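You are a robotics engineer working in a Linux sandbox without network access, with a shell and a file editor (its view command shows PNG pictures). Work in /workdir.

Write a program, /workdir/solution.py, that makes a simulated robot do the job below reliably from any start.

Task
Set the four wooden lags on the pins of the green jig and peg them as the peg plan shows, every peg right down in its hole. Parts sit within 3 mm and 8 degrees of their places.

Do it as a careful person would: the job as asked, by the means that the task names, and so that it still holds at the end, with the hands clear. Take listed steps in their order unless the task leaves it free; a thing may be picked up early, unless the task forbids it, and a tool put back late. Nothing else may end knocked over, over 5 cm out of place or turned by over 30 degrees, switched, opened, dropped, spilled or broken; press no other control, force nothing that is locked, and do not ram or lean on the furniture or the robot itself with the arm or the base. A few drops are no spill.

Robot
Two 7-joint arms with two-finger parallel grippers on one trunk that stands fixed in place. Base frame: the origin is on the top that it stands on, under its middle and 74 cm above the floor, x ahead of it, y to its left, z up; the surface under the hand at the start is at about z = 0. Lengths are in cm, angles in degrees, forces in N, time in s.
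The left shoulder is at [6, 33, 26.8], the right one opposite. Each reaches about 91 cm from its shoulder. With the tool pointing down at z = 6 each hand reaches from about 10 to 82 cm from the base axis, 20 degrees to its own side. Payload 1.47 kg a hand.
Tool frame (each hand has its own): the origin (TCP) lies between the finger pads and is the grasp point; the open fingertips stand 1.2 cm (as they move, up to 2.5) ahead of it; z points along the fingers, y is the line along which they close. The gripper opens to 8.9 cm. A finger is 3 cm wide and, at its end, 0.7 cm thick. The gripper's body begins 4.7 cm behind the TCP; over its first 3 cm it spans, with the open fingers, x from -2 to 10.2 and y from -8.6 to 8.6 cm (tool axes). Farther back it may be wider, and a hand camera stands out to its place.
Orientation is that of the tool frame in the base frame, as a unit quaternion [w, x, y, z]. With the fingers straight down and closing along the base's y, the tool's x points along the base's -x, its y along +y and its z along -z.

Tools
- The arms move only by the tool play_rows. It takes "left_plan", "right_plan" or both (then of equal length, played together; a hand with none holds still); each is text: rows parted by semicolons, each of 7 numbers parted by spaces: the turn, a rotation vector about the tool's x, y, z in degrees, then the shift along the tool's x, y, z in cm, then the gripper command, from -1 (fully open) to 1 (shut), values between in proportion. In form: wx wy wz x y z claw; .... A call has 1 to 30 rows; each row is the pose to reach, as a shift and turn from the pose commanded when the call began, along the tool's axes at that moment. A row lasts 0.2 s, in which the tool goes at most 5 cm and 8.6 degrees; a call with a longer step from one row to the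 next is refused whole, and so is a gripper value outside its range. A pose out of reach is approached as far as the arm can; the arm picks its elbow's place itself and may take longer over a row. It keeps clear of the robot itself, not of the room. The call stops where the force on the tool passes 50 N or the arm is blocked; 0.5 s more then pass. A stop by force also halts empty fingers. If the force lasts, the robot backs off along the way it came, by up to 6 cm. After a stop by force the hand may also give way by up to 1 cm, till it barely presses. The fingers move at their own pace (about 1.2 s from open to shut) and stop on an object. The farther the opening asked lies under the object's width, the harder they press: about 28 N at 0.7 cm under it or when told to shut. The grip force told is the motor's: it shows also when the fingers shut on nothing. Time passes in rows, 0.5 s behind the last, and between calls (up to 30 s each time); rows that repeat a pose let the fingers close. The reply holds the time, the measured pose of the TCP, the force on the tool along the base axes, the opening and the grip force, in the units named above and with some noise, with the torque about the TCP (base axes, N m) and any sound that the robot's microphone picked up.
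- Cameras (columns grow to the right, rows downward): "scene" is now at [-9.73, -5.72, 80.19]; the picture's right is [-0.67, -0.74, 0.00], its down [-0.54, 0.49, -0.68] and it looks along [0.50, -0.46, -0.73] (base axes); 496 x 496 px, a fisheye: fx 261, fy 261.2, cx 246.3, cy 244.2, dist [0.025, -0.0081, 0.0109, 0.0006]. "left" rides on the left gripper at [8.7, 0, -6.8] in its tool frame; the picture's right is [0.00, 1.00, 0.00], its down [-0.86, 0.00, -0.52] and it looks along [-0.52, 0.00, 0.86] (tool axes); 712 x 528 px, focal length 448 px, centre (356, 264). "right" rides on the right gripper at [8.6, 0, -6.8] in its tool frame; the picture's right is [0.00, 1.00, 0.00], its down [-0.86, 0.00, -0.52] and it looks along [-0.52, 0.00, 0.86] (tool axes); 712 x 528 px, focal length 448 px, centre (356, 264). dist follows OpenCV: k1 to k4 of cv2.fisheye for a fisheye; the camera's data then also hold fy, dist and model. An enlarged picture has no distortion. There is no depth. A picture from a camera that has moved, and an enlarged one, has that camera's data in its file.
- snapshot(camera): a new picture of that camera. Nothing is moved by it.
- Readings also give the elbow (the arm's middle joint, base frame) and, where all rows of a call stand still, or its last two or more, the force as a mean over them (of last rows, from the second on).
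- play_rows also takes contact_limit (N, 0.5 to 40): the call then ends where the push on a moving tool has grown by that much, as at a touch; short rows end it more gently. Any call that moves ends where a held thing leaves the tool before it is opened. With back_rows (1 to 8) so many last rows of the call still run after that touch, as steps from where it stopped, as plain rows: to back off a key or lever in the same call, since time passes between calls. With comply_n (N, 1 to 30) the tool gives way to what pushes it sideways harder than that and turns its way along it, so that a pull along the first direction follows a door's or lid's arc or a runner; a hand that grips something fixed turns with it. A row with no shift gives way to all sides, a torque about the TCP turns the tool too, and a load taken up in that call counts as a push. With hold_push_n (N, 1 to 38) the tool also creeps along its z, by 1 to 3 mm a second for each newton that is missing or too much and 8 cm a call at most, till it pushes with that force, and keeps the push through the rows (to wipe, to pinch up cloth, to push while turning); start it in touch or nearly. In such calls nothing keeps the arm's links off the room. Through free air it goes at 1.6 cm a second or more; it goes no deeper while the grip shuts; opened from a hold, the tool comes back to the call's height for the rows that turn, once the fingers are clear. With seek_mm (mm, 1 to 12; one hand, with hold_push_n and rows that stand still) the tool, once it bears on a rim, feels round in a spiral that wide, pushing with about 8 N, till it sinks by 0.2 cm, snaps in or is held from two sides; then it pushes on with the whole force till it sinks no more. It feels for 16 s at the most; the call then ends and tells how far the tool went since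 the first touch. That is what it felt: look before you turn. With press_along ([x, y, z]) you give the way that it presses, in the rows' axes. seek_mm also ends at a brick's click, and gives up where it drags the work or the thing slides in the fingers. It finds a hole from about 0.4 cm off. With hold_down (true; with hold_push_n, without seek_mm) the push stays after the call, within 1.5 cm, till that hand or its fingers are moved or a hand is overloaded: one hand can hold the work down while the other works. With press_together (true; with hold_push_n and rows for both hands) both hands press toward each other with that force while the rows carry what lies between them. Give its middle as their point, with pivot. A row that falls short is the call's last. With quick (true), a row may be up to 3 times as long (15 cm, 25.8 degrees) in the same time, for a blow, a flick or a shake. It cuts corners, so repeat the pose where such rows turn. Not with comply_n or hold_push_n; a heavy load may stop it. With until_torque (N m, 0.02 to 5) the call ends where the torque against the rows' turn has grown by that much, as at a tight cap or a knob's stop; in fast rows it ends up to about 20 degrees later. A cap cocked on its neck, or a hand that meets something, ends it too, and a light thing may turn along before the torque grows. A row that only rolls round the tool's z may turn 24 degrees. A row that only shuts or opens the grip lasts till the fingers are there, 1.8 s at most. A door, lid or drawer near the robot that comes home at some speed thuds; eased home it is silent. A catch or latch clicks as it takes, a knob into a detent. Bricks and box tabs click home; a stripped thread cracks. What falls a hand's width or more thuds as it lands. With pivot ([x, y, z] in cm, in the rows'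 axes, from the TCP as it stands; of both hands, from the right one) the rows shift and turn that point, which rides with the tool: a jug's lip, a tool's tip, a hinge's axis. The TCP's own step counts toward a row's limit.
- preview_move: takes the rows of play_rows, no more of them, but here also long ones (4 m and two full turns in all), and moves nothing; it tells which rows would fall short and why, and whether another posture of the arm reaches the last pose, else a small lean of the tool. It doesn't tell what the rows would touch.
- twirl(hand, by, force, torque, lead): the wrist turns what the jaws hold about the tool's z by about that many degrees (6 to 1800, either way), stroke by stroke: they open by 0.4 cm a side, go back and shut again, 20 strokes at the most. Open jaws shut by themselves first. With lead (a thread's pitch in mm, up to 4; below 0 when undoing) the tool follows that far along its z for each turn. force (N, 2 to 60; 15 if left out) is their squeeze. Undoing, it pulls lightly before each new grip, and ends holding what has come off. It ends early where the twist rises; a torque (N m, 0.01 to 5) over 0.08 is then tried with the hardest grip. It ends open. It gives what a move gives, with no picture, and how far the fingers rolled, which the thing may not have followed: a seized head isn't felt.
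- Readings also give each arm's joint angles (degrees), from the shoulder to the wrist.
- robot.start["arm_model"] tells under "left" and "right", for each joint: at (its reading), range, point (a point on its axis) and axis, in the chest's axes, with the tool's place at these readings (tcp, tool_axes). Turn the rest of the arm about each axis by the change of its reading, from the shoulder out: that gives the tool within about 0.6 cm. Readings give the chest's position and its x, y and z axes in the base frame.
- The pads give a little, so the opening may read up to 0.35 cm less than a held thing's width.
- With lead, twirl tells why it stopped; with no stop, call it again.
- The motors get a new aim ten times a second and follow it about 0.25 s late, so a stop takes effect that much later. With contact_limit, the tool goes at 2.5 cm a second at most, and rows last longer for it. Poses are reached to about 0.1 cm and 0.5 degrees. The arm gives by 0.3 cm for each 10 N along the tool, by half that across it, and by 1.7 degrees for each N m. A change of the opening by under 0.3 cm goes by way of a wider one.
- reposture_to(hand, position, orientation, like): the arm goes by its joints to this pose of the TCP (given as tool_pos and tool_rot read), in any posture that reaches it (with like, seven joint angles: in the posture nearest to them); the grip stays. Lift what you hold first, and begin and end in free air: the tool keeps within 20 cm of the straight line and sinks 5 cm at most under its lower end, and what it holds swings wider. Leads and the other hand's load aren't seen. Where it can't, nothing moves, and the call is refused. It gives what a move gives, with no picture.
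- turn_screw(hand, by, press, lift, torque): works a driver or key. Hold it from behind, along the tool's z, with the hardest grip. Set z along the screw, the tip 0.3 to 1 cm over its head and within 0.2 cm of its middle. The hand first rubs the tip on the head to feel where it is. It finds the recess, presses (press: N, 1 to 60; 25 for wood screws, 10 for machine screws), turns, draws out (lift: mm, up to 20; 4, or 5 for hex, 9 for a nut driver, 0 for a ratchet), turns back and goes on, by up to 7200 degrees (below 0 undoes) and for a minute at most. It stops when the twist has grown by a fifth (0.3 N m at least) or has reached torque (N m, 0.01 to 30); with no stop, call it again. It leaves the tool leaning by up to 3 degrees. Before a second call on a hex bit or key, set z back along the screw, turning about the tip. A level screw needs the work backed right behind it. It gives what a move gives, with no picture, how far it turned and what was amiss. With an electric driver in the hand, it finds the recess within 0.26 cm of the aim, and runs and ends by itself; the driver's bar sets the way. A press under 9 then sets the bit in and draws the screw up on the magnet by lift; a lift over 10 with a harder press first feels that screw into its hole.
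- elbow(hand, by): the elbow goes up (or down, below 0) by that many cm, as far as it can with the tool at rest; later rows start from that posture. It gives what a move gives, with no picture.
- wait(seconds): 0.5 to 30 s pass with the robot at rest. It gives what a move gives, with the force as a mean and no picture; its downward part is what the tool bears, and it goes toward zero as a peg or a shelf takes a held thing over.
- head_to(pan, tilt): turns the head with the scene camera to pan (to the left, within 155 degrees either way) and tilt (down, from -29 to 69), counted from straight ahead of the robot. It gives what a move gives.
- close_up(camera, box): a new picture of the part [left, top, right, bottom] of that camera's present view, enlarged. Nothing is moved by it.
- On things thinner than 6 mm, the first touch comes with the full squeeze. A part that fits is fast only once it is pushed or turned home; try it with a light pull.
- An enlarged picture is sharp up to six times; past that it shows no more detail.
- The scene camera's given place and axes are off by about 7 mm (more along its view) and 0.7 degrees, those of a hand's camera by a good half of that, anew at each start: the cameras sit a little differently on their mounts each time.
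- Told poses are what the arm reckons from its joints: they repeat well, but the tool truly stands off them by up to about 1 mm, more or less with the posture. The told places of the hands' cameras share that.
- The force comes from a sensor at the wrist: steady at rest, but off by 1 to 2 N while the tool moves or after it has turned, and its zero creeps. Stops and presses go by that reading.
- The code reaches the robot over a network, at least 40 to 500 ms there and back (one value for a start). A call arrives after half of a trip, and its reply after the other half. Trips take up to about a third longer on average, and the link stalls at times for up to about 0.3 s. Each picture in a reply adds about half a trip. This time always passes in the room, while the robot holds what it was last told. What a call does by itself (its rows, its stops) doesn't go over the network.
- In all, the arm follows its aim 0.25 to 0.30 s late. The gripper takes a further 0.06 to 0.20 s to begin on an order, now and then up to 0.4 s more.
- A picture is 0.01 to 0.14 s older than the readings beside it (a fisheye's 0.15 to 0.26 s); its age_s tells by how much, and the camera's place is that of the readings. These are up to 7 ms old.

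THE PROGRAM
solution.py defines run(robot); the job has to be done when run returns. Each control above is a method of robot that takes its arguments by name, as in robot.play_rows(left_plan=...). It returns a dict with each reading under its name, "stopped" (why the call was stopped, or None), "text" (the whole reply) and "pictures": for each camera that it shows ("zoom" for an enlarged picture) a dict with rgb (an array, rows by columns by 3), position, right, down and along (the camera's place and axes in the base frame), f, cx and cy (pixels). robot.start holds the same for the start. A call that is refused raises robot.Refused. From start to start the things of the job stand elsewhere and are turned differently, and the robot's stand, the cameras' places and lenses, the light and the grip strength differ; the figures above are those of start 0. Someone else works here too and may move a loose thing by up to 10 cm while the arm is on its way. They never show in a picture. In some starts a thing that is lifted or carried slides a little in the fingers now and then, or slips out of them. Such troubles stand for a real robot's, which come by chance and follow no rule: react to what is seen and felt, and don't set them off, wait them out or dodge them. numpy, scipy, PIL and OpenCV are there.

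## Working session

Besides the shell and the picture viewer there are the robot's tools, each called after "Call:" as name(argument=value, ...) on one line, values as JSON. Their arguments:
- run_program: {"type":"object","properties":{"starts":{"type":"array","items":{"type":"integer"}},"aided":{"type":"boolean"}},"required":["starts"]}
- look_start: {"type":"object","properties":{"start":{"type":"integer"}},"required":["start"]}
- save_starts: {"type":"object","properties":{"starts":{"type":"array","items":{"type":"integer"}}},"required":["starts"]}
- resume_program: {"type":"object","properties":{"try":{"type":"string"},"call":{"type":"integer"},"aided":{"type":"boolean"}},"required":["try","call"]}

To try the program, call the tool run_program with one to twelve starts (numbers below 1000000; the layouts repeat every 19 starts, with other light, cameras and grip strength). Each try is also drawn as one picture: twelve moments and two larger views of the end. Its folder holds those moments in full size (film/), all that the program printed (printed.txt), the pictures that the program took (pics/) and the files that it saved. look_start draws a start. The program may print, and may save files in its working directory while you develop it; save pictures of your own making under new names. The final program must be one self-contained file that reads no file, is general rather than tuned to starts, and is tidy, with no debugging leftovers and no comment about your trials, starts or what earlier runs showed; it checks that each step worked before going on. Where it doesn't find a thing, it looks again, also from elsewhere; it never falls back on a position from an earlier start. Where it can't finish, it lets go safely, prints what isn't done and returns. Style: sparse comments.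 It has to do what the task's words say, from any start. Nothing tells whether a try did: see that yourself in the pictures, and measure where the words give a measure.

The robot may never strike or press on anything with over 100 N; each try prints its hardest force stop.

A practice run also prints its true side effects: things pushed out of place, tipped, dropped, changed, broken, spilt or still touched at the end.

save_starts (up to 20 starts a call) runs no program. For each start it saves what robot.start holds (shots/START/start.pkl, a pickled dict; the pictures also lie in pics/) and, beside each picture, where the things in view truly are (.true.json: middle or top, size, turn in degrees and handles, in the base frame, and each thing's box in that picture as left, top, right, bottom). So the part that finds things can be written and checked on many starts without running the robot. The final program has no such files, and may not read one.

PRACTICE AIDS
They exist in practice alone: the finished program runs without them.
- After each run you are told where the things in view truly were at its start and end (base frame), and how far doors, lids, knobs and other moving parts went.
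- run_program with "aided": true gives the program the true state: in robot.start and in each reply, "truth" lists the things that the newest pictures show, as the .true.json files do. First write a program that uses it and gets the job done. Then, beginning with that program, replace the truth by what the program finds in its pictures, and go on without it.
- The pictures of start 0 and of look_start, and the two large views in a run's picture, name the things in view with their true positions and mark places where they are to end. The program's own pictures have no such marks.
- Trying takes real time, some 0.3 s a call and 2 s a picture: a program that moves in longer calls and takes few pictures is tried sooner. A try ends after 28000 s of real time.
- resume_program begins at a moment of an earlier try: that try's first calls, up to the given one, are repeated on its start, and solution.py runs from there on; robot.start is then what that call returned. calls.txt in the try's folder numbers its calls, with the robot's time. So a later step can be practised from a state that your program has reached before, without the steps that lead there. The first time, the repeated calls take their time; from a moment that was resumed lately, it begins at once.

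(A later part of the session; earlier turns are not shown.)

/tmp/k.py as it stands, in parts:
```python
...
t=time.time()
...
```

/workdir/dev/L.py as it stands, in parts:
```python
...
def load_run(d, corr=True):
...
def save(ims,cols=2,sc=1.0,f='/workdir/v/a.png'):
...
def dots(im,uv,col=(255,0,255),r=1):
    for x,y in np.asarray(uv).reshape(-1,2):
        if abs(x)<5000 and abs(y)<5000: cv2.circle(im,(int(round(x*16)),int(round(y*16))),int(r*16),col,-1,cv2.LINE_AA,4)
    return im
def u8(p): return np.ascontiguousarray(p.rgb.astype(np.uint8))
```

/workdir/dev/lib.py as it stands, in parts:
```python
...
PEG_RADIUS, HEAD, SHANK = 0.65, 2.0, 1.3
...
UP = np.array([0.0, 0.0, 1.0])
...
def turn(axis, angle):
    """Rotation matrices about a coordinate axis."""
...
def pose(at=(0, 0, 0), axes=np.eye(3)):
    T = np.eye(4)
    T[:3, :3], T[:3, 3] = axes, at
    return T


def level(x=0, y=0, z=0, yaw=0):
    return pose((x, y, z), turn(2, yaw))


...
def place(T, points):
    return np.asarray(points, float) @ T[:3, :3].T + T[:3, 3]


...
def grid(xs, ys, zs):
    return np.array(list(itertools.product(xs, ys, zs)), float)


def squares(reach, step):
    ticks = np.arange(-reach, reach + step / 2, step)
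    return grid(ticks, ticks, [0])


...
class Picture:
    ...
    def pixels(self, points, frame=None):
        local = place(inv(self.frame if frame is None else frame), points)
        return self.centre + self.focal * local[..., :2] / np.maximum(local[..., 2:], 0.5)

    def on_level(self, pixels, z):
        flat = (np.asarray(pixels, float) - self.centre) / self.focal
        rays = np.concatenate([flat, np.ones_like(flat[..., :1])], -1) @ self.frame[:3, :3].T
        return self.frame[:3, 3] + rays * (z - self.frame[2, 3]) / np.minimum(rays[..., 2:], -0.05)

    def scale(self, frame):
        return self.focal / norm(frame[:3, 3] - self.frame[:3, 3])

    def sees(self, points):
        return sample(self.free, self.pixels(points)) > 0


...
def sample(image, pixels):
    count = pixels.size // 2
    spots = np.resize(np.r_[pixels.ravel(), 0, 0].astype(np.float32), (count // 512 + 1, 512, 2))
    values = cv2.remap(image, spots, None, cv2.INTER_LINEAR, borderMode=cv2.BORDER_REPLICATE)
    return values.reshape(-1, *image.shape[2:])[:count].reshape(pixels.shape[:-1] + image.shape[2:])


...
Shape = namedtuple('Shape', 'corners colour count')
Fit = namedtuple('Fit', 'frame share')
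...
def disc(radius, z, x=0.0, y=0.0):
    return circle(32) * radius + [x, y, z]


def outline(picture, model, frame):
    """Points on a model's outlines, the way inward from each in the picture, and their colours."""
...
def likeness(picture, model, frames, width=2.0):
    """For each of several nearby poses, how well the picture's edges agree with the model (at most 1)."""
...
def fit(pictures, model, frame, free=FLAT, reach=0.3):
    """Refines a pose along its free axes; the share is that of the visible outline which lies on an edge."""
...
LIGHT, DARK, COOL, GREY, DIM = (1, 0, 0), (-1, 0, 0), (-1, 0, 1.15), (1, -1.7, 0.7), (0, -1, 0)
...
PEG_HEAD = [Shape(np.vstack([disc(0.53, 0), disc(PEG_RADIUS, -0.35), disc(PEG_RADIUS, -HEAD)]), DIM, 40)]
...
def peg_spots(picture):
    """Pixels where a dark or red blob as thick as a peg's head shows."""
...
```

View /workdir/v/a.png

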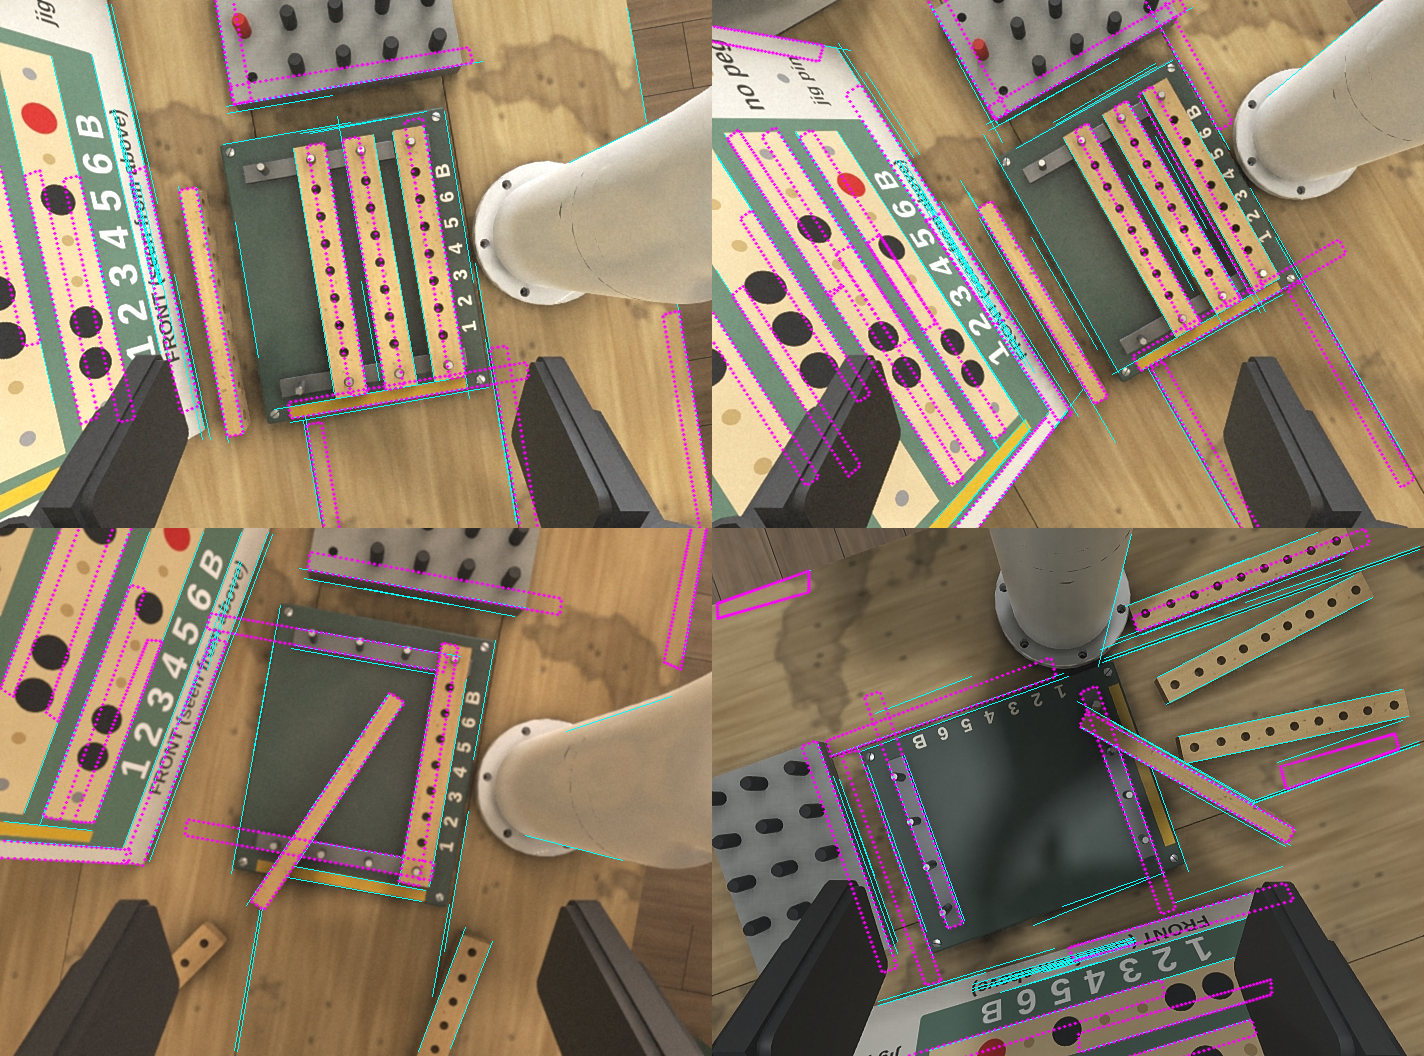

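```bash
cd /workdir && cat > /tmp/x.py <<'E'
import sys,glob,re,time; sys.path.insert(0,'dev')
from L import *
for run in ['010_start0','010_start1']+[f'012_start{s}' for s in (4,5,6,7,8,9,10)]+['014_start13','014_start15','014_start17']:
    R=load_run(run); N=open(f'runs/{run}/notes.txt').read()
    m=re.search(r'calibrated \S+ \[(.*?)\]',N); jig=level(*np.array(m[1].split(),float))
    kr=int(re.search(r'p(\d+)\] rack',N)[1]); rack=jig@level(-2,-21.5)
    kf=R.n if 'pegview' not in N else int(re.search(r'p(\d+)\] pegview',N)[1])
    def st(k,pts):
        p=R.P[k]; pts=pts[p.sees(pts)]; c=sample(cv2.GaussianBlur(p.rgb,(0,0),1.2),p.pixels(pts))+3
        l=np.log(c); a=l[:,1]-l[:,0]; b=l[:,1]-0.7*l[:,0]-0.3*l[:,2]
        return '%3.0f %5.2f±%.2f %5.2f±%.2f'%(np.median(c[:,1]),np.median(a),1.5*np.median(abs(a-np.median(a))),np.median(b),1.5*np.median(abs(b-np.median(b))))
    pegs=np.vstack([place(rack,disc(0.3,2.8,x,y)) for x in (-4,0,4) for y in (-4,0)])
    print(run[4:].ljust(8),'peg',st(kr,pegs),'| rack',st(kr,place(rack,grid([-9.3,-6,-2,2,6,9.3],[-5.5,-2,2,5.5],[1.8]))),'| plate',st(6,place(jig,squares(6,1)+1.13*UP)),'| gap',st(kf,place(jig,grid([-4.2,0,4.2],np.linspace(-7,7,20),[1.8]))))
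E
python3 /tmp/x.py
```

```text
start0   peg  74 -0.07±0.01 -0.04±0.01 | rack 152 -0.05±0.01 -0.01±0.00 | plate  94  0.08±0.02  0.09±0.01 | gap  58 -0.03±0.01  0.01±0.01
start1   peg  55 -0.06±0.01 -0.03±0.01 | rack  95 -0.07±0.00 -0.02±0.00 | plate  63  0.05±0.02  0.07±0.02 | gap  54 -0.03±0.01  0.00±0.01
start4   peg  48 -0.05±0.01 -0.01±0.01 | rack 100 -0.04±0.00  0.01±0.01 | plate  65  0.11±0.02  0.13±0.01 | gap  42 -0.01±0.02  0.03±0.01
start5   peg  47 -0.08±0.01 -0.03±0.01 | rack  91 -0.07±0.01 -0.01±0.00 | plate  50  0.05±0.02  0.08±0.02 | gap  44 -0.03±0.01  0.01±0.01
start6   peg  87 -0.00±0.01  0.01±0.01 | rack 153  0.01±0.00  0.03±0.00 | plate  84  0.11±0.02  0.11±0.02 | gap  66  0.04±0.02  0.05±0.02
start7   peg  72 -0.11±0.01 -0.04±0.01 | rack 139 -0.08±0.01 -0.01±0.01 | plate  85  0.05±0.04  0.09±0.02 | gap  59 -0.05±0.03  0.01±0.01
start8   peg  81 -0.01±0.01  0.01±0.01 | rack 155  0.01±0.01  0.03±0.00 | plate  91  0.14±0.03  0.13±0.02 | gap  85  0.02±0.01  0.04±0.01
start9   peg  71 -0.07±0.01 -0.03±0.01 | rack 145 -0.09±0.01 -0.03±0.01 | plate  89  0.06±0.01  0.09±0.01 | gap  48 -0.03±0.01  0.01±0.01
start10  peg  63 -0.07±0.01 -0.03±0.00 | rack 142 -0.08±0.01 -0.02±0.00 | plate  91  0.12±0.03  0.14±0.02 | gap  52 -0.03±0.02  0.01±0.02
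start13  peg  80 -0.10±0.01 -0.04±0.01 | rack 148 -0.10±0.00 -0.03±0.00 | plate  87  0.04±0.02  0.08±0.02 | gap  69 -0.06±0.01 -0.00±0.01
start15  peg  78 -0.08±0.01 -0.03±0.01 | rack 148 -0.06±0.00 -0.01±0.00 | plate  77  0.06±0.02  0.09±0.02 | gap  64 -0.04±0.01 -0.00±0.01
start17  peg  62 -0.11±0.01 -0.06±0.01 | rack 116 -0.09±0.01 -0.03±0.00 | plate  69  0.03±0.02  0.06±0.02 | gap  54 -0.08±0.01 -0.02±0.01
```

```bash
cd /workdir && cat > dev/t_pegs.py <<'E'
import sys,glob,re,time,copy; sys.path.insert(0,'dev')
from L import *
PEG = PEG_HEAD + [Shape(np.vstack([disc(0.38, -HEAD), disc(0.38, -3.0), disc(0.27, -HEAD - SHANK)]), DIM, 24)]
def greenness(picture):
    r, g, _ = np.log(cv2.GaussianBlur(picture.rgb, (0, 0), 1.2) + 3).transpose(2, 0, 1)
    return g - r
def peg_view(picture, neutral):
    view = copy.copy(picture)
    view.rgb = picture.rgb * np.exp(8 * np.clip(greenness(picture) - neutral + 0.02, 0, 0.12))[..., None]
    return view
def attitudes(tilts, step):
    return [turn(2, yaw) @ turn(1, tilt) for tilt in tilts for yaw in (range(0, 360, step) if tilt % 180 else [0])]
def match_peg(views, middles, atts):
    best = Fit(None, -1)
    for axes in atts:
        frames = np.tile(pose(axes=axes), (len(middles), 1, 1))
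        frames[:, :3, 3] = middles + axes[:, 2] * HEAD / 2
        scores = np.mean([likeness(v, PEG, frames, 0.16 * v.scale(frames[0])) for v in views], axis=0)
        if scores.max() > best.share: best = Fit(frames[scores.argmax()], scores.max())
    return best
def sightings(view, skip):
    out=[]
    for spot in peg_spots(view):
        if skip(spot): continue
        middles = np.vstack([view.on_level(spot, z) + squares(0.6, 0.2) for z in (1, 3.5)])
        g=match_peg([view], middles, attitudes((0, 90), 20))
        if g.share>0.4:
            f=fit([view],PEG,g.frame,(0,1,2,3,4),0.2)
            out.append((g.share,likeness(view,PEG,[f.frame])[0],f.share,g.frame))
    return sorted(out,key=lambda o:-o[0])
if __name__=='__main__':
  ims=[]
  for s,jy in ((13,-33),(15,-43),(17,-33)):
    R=load_run(f'014_start{s}')
    ks=[int(re.search(r'p(\d+)\]',l)[1]) for l in open(f'runs/014_start{s}/notes.txt') if 'pegview' in l]
    T={tuple(t['centre']):(t['name'][0],t['yaw'],t['tilt']) for k in ks for t in R.P[k].truth if t['name'].endswith('peg')}
    C=np.array(list(T)); p=R.P[ks[1]]
    neutral=np.median(sample(greenness(p),p.pixels(squares(5,0.5)+[21,jy-21.5,1.8])))
    for k in ks[:2]:
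        v=peg_view(R.P[k],neutral); t0=time.time(); S=sightings(v,lambda s:False); im=u8(R.P[k]); im=np.ascontiguousarray(np.clip(v.rgb,0,255).astype(np.uint8))
        line=f'{s} p{k} n{len(peg_spots(v))} {time.time()-t0:.1f}s: '; hit=set()
        for sc,l2,sh,f in S:
            d=norm(v.pixels(C)-v.pixels(place(f,[0,0,-1.65])),axis=1)/v.scale(f); i=d.argmin()
            ok=d[i]<1.2; hit|={i} if ok else set()
            if not ok or C[i][2] not in (2.2,3.4): line+=f"{'z%.1ft%d'%(C[i][2],T[tuple(C[i])][2]) if ok else 'FALSE'}:{sc:.2f}/{l2:.2f}/{sh:.2f} "
            dots(im,v.pixels(place(f,outline(v,PEG,f)[0])),(0,255,0) if ok else (255,0,255))
        line+=' MISS '+str([C[i].tolist() for i in range(len(C)) if i not in hit and v.sees(C[i])])
        print(line); ims.append(im)
  save(ims[2:],2)
E
python3 dev/t_pegs.py
```

```text
13 p38 n40 1.4s: z4.7t0:0.88/0.85/0.75 z3.5t0:0.75/0.76/0.78 FALSE:0.68/0.65/0.50 z3.5t0:0.67/0.62/0.56 FALSE:0.65/0.69/0.52 FALSE:0.61/0.65/0.61 z3.5t84:0.52/0.56/0.56 FALSE:0.52/0.50/0.53 FALSE:0.49/0.46/0.56 FALSE:0.49/0.49/0.53 FALSE:0.48/0.51/0.52 FALSE:0.48/0.52/0.50 FALSE:0.48/0.45/0.50 FALSE:0.47/0.48/0.55 FALSE:0.47/0.45/0.50 FALSE:0.46/0.46/0.47 FALSE:0.45/0.53/0.48 FALSE:0.45/0.47/0.53 FALSE:0.45/0.35/0.47 FALSE:0.43/0.41/0.42 FALSE:0.43/0.41/0.47 FALSE:0.42/0.52/0.53 FALSE:0.41/0.42/0.41 FALSE:0.41/0.29/0.39 FALSE:0.40/0.40/0.50  MISS [[16.3, -55.7, 2.5], [17.0, -54.4, 2.2], [25.2, -33.0, 3.4]]
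13 p39 n48 1.9s: FALSE:0.76/0.46/0.59 z4.7t0:0.71/0.71/0.65 z3.5t0:0.69/0.66/0.70 FALSE:0.68/0.65/0.48 z3.5t0:0.64/0.60/0.62 FALSE:0.64/0.64/0.61 FALSE:0.61/0.63/0.64 z2.5t90:0.61/0.70/0.78 FALSE:0.60/0.65/0.58 FALSE:0.60/0.62/0.61 FALSE:0.60/0.60/0.69 FALSE:0.59/0.59/0.55 FALSE:0.59/0.60/0.64 FALSE:0.58/0.50/0.55 FALSE:0.57/0.62/0.55 FALSE:0.56/0.59/0.53 FALSE:0.55/0.57/0.50 FALSE:0.55/0.56/0.72 FALSE:0.53/0.53/0.62 FALSE:0.52/0.58/0.52 FALSE:0.51/0.50/0.53 FALSE:0.49/0.50/0.48 FALSE:0.49/0.52/0.45 FALSE:0.48/0.53/0.53 FALSE:0.47/0.54/0.50 FALSE:0.46/0.52/0.56 FALSE:0.46/0.42/0.42 FALSE:0.46/0.46/0.44 FALSE:0.45/0.43/0.67 FALSE:0.44/0.42/0.44 FALSE:0.43/0.51/0.58 FALSE:0.42/0.57/0.47 FALSE:0.42/0.39/0.38 FALSE:0.42/0.41/0.50 FALSE:0.41/0.44/0.64 FALSE:0.40/0.35/0.47 FALSE:0.40/0.41/0.52  MISS [[17.0, -54.4, 2.2], [25.2, -33.0, 3.4], [23.3, -32.8, 3.5]]
15 p35 n44 1.5s: FALSE:0.98/1.00/1.00 FALSE:0.65/0.63/0.52 z1.9t90:0.64/0.49/0.48 FALSE:0.63/0.63/0.50 z1.9t90:0.58/0.66/0.69 FALSE:0.58/0.44/0.67 z1.7t0:0.55/0.59/0.56 FALSE:0.54/0.41/0.53 z2.5t90:0.53/0.52/0.52 FALSE:0.52/0.46/0.56 z1.2t115:0.52/0.49/0.55 FALSE:0.51/0.27/0.56 FALSE:0.51/0.47/0.56 FALSE:0.49/0.60/0.66 FALSE:0.48/0.50/0.67 FALSE:0.45/0.45/0.58 FALSE:0.42/0.39/0.56 FALSE:0.42/0.36/0.45 FALSE:0.41/0.40/0.44 FALSE:0.41/0.46/0.48 FALSE:0.41/0.29/0.66  MISS [[20.3, -67.4, 2.5], [29.0, -64.5, 2.2], [16.9, -68.6, 2.2], [26.0, -45.6, 4.7]]
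15 p36 n53 1.9s: z2.5t90:0.69/0.76/0.86 FALSE:0.65/0.67/0.66 z2.5t90:0.62/0.83/0.91 FALSE:0.61/0.58/0.58 z1.2t115:0.60/0.55/0.52 FALSE:0.59/0.64/0.58 FALSE:0.59/0.62/0.64 FALSE:0.58/0.59/0.61 FALSE:0.57/0.60/0.53 FALSE:0.57/0.61/0.61 FALSE:0.57/0.55/0.55 FALSE:0.56/0.55/0.52 FALSE:0.54/0.56/0.56 FALSE:0.54/0.61/0.52 z1.7t0:0.54/0.55/0.62 FALSE:0.53/0.48/0.52 FALSE:0.53/0.58/0.66 FALSE:0.51/0.51/0.56 FALSE:0.49/0.43/0.38 FALSE:0.48/0.64/0.64 FALSE:0.46/0.56/0.47 FALSE:0.46/0.47/0.47 FALSE:0.45/0.53/0.57 FALSE:0.45/0.50/0.55 FALSE:0.44/0.42/0.41 FALSE:0.43/0.49/0.45 FALSE:0.42/0.41/0.59 FALSE:0.42/0.43/0.41 FALSE:0.42/0.46/0.53 FALSE:0.42/0.42/0.50 FALSE:0.42/0.44/0.41 FALSE:0.42/0.45/0.55 FALSE:0.41/0.43/0.47 FALSE:0.41/0.37/0.33 FALSE:0.41/0.42/0.42  MISS [[21.0, -68.5, 2.2]]
17 p33 n37 1.4s: FALSE:1.00/1.00/1.00 z2.5t90:0.70/0.68/0.69 z4.7t0:0.65/0.79/0.75 FALSE:0.65/0.56/0.50 FALSE:0.63/0.63/0.48 FALSE:0.62/0.64/0.56 FALSE:0.62/0.60/0.56 z1.9t90:0.57/0.59/0.48 FALSE:0.56/0.50/0.50 z1.9t90:0.54/0.55/0.53 z1.9t90:0.54/0.60/0.52 z1.9t90:0.54/0.51/0.50 FALSE:0.53/0.62/0.59 FALSE:0.51/0.49/0.39 z1.9t90:0.50/0.58/0.52 z0.7t90:0.50/0.52/0.44 FALSE:0.50/0.53/0.45 FALSE:0.47/0.47/0.50 FALSE:0.45/0.46/0.61 FALSE:0.45/0.44/0.42 FALSE:0.43/0.45/0.50 FALSE:0.43/0.40/0.53 FALSE:0.43/0.42/0.44 FALSE:0.41/0.57/0.55 FALSE:0.41/0.35/0.47  MISS [[13.0, -54.5, 2.2], [17.0, -58.5, 2.2], [25.1, -33.0, 3.4]]
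17 p34 n50 1.7s: FALSE:0.94/0.99/1.00 z2.5t90:0.71/0.74/0.88 z4.7t0:0.69/0.67/0.77 FALSE:0.66/0.68/0.52 FALSE:0.65/0.57/0.69 FALSE:0.60/0.64/0.64 FALSE:0.60/0.60/0.52 FALSE:0.59/0.59/0.62 FALSE:0.58/0.62/0.64 FALSE:0.58/0.58/0.56 FALSE:0.57/0.65/0.66 FALSE:0.56/0.63/0.56 FALSE:0.56/0.59/0.55 FALSE:0.56/0.62/0.59 FALSE:0.50/0.44/0.42 FALSE:0.50/0.51/0.52 FALSE:0.50/0.45/0.61 FALSE:0.49/0.53/0.47 FALSE:0.47/0.46/0.42 FALSE:0.46/0.41/0.66 FALSE:0.46/0.55/0.56 FALSE:0.46/0.44/0.45 FALSE:0.44/0.41/0.38 FALSE:0.44/0.46/0.48 FALSE:0.43/0.51/0.41 FALSE:0.43/0.40/0.44 FALSE:0.43/0.44/0.47 FALSE:0.43/0.47/0.48 FALSE:0.42/0.50/0.50 FALSE:0.41/0.44/0.73  MISS [[32.1, -47.5, 0.7], [20.9, -30.8, 3.4], [18.7, -38.0, 1.9]]
```

View /workdir/v/a.png

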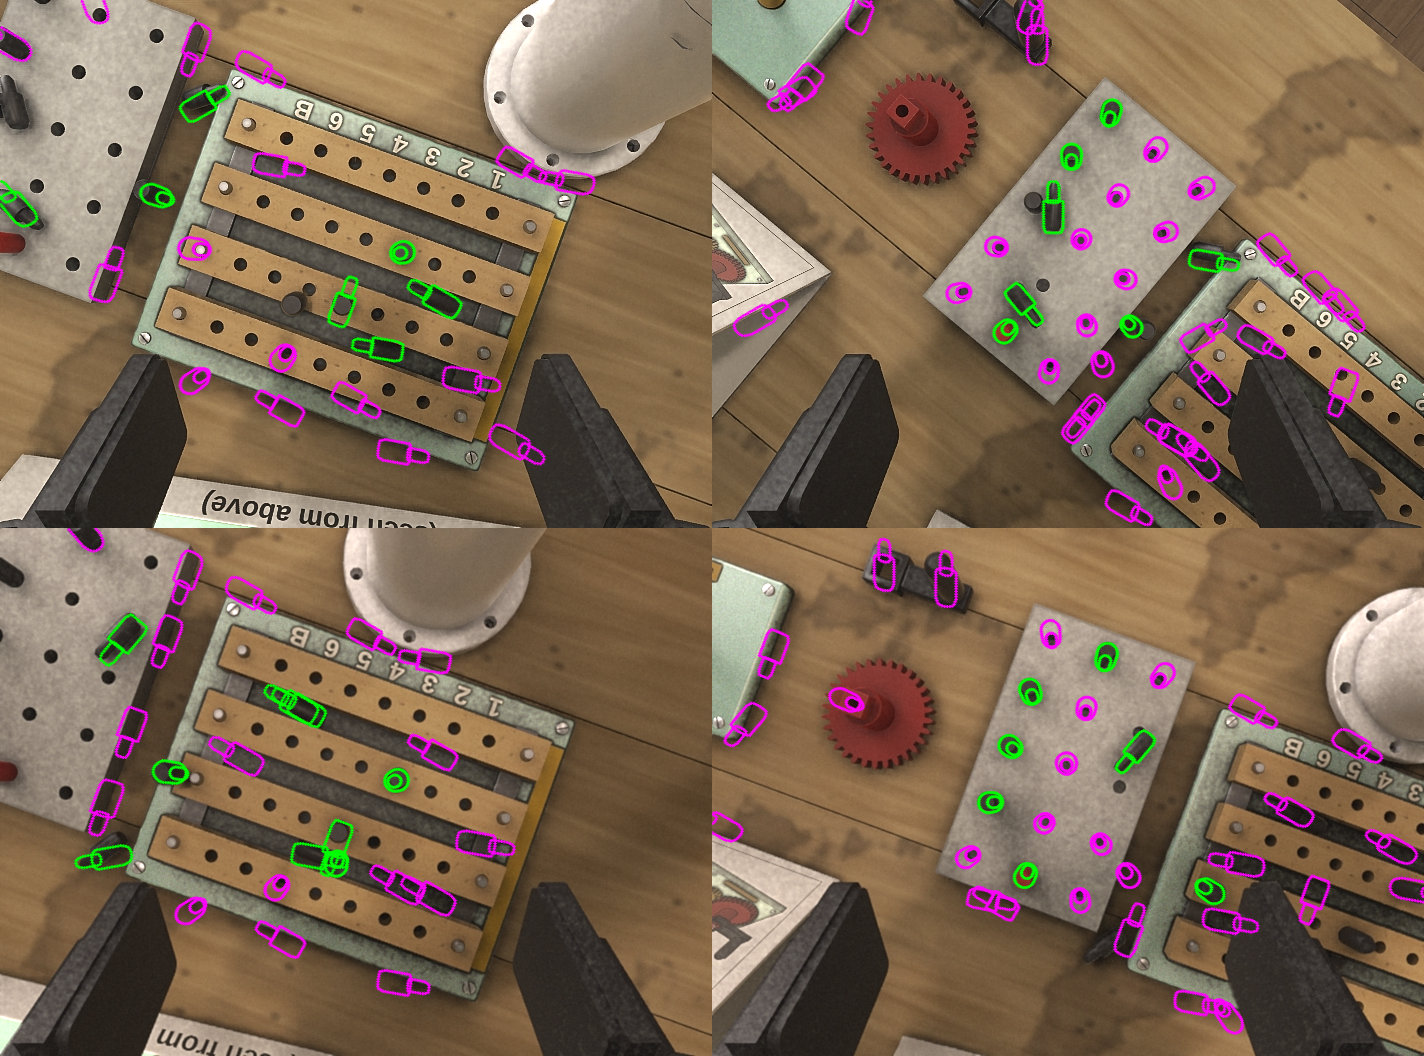

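```bash
cd /workdir && cat > /tmp/x.py <<'E'
import sys,glob,re,time,copy; sys.path.insert(0,'dev')
from L import *
def hues(picture):
    r, g, b = np.log(cv2.GaussianBlur(picture.rgb, (0, 0), 1.2) + 3).transpose(2, 0, 1)
    return np.dstack([g - r, g - b, g])
def ellipse(r): return cv2.getStructuringElement(cv2.MORPH_ELLIPSE, (2 * int(r) + 1,) * 2)
def pegness(picture, grey):
    green, yellow, light = (hues(picture) - grey).transpose(2, 0, 1)
    scale = picture.scale(pose(picture.on_level(picture.centre, 2)))
    light = light + 8 * np.clip(green + 0.02, 0, 0.12) + 5 * np.clip(yellow - 0.1, 0, 0.2)
    window = np.ones((int(4.2 * scale),) * 2, np.uint8)
    dark = cv2.morphologyEx(np.minimum(light, 0.0), cv2.MORPH_BLACKHAT, window)
    black = np.min([(dark - 0.33) / 0.2, (0.025 - green) / 0.04, (0.2 - yellow) / 0.12, (yellow+0.3)/0.1], axis=0)
    red = (-green - 0.65) / 0.3
    return np.clip(np.maximum(black, red) + 0.5, 0, 1)
if __name__=='__main__':
  ims=[]
  for s,jy,sel in ((13,-33,(0,1,6)),(15,-43,(0,1,5)),(17,-33,(0,1,6))):
    R=load_run(f'014_start{s}')
    ks=[int(re.search(r'p(\d+)\]',l)[1]) for l in open(f'runs/014_start{s}/notes.txt') if 'pegview' in l]
    p=R.P[ks[1]]
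    grey=np.median(sample(hues(p),p.pixels(squares(5,0.5)+[21,jy-21.5,1.8])),axis=0); print(grey)
    ims+=[255*pegness(R.P[ks[k]],grey) for k in sel]
  R=load_run('013_start16'); p=R.P[13]; grey=np.median(sample(hues(p),p.pixels(squares(3,0.5)+[21,-62,1.8])),axis=0)
  ims+=[255*pegness(R.P[k],grey) for k in (13,25,29)]
  save(ims,3,0.7)
E
python3 /tmp/x.py
```

```text
[-0.102  0.141  4.919]
[-0.058  0.092  4.935]
[-0.091  0.098  4.849]
```

View /workdir/v/a.png

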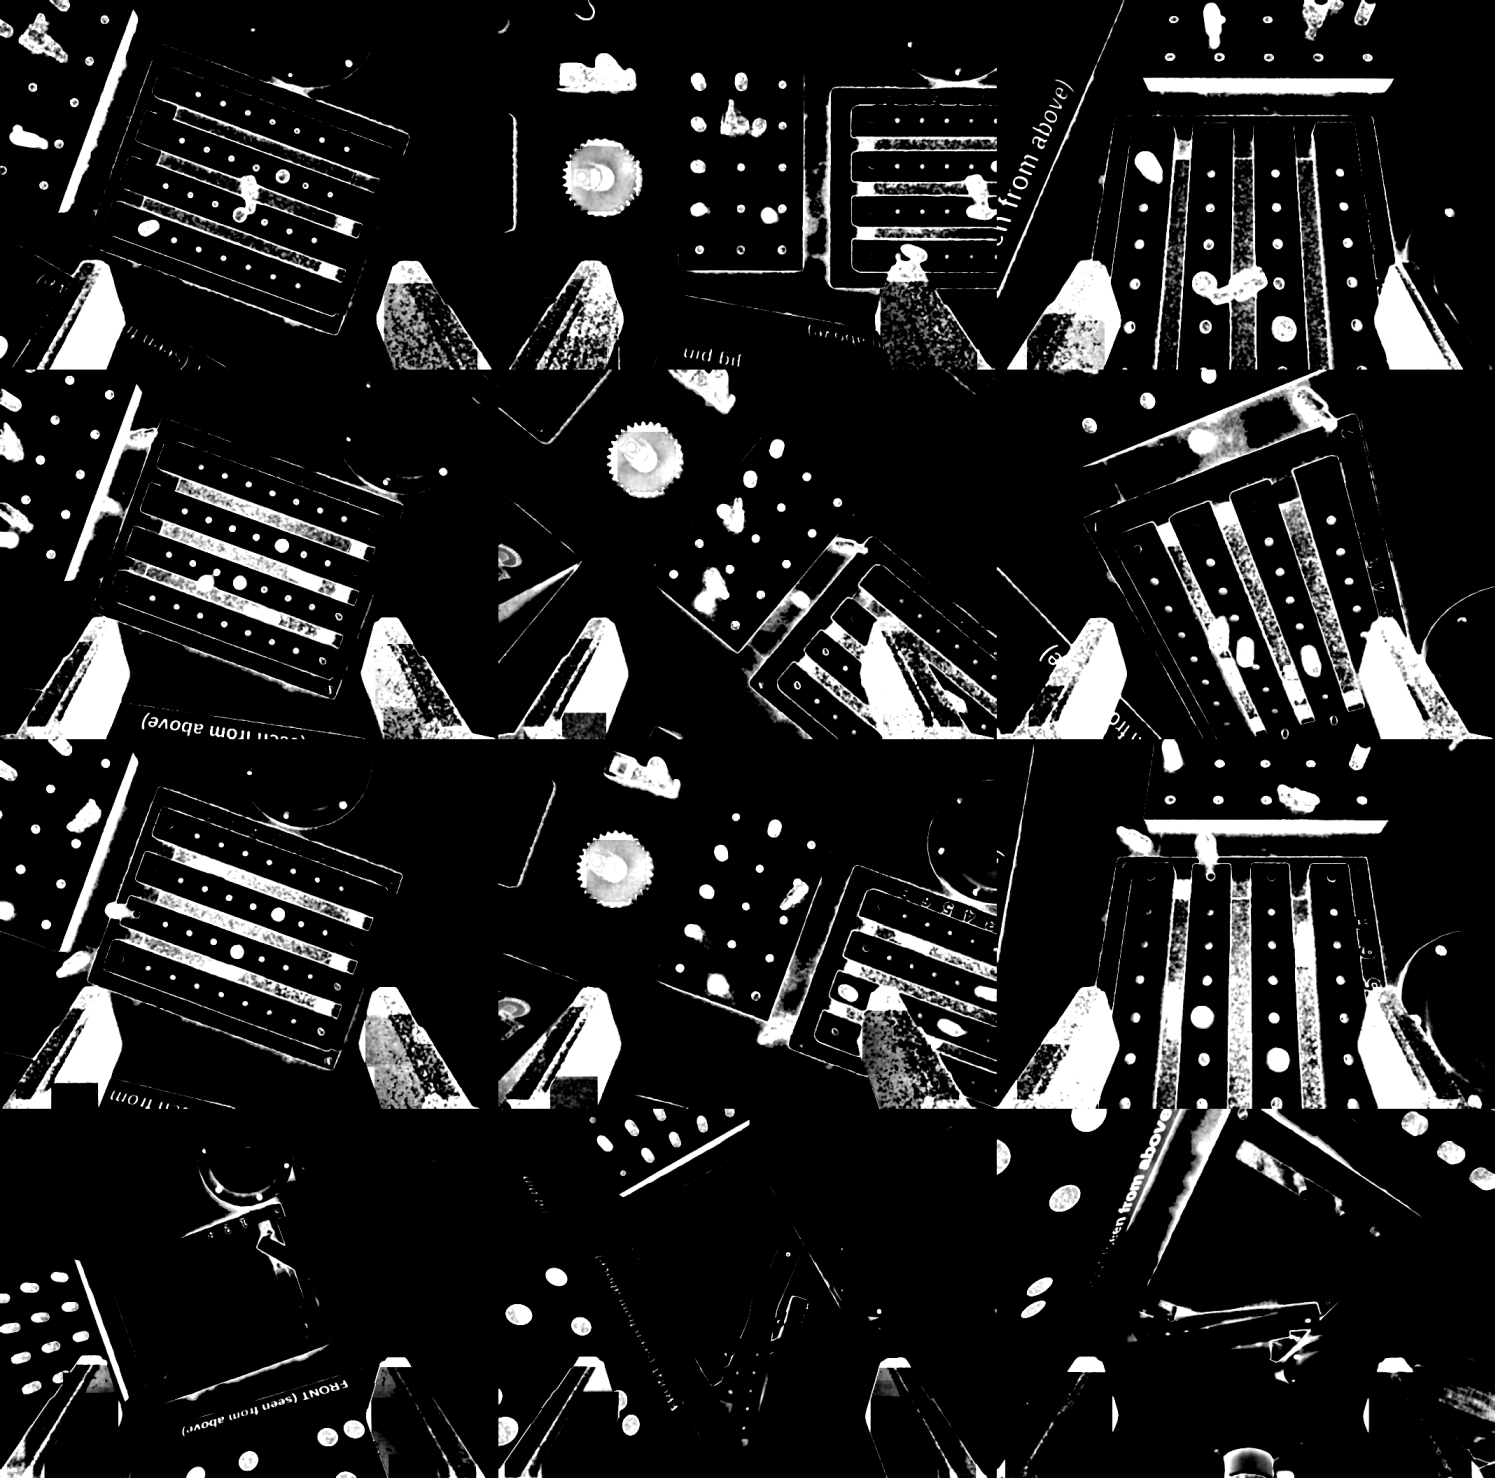

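```bash
cd /workdir && cat > /tmp/x.py <<'E'
import sys,glob,re,json,collections; sys.path.insert(0,'dev')
from L import *
D=collections.defaultdict(dict)
for d in sorted(glob.glob('runs/01[0-4]_start*')):
    R=load_run(d.split('/')[1]); N=open(d+'/notes.txt').read()
    m=re.search(r'calibrated \S+ \[(.*?)\]',N)
    if not m: continue
    jy=round(float(m[1].split()[1]))
    for e in R.log:
        for t in e.get('out',{}).get('truth') or []:
            if not re.search('dobby lag|k peg|d peg',t['name']) and 'centre' in t: D[t['name']][d]=(t['centre'][0],t['centre'][1]-jy,t['foot_top_z'][1],t['yaw'],*t['size'])
for n,v in D.items():
    A=np.array(list(v.values())); print(n,len(A),A.min(0)[:4],A.max(0)[:4],A[0,4:])
R=load_run('012_start9'); save([R.P[k].rgb for k in (1,68,70,71)],2,0.8)
E
python3 /tmp/x.py
```

```text
Traceback (most recent call last):
  File "/tmp/x.py", line 11, in <module>
    if not re.search('dobby lag|k peg|d peg',t['name']) and 'centre' in t: D[t['name']][d]=(t['centre'][0],t['centre'][1]-jy,t['foot_top_z'][1],t['yaw'],*t['size'])
                                                                                                                             ~^^^^^^^^^^^^^^
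KeyError: 'foot_top_z'
```

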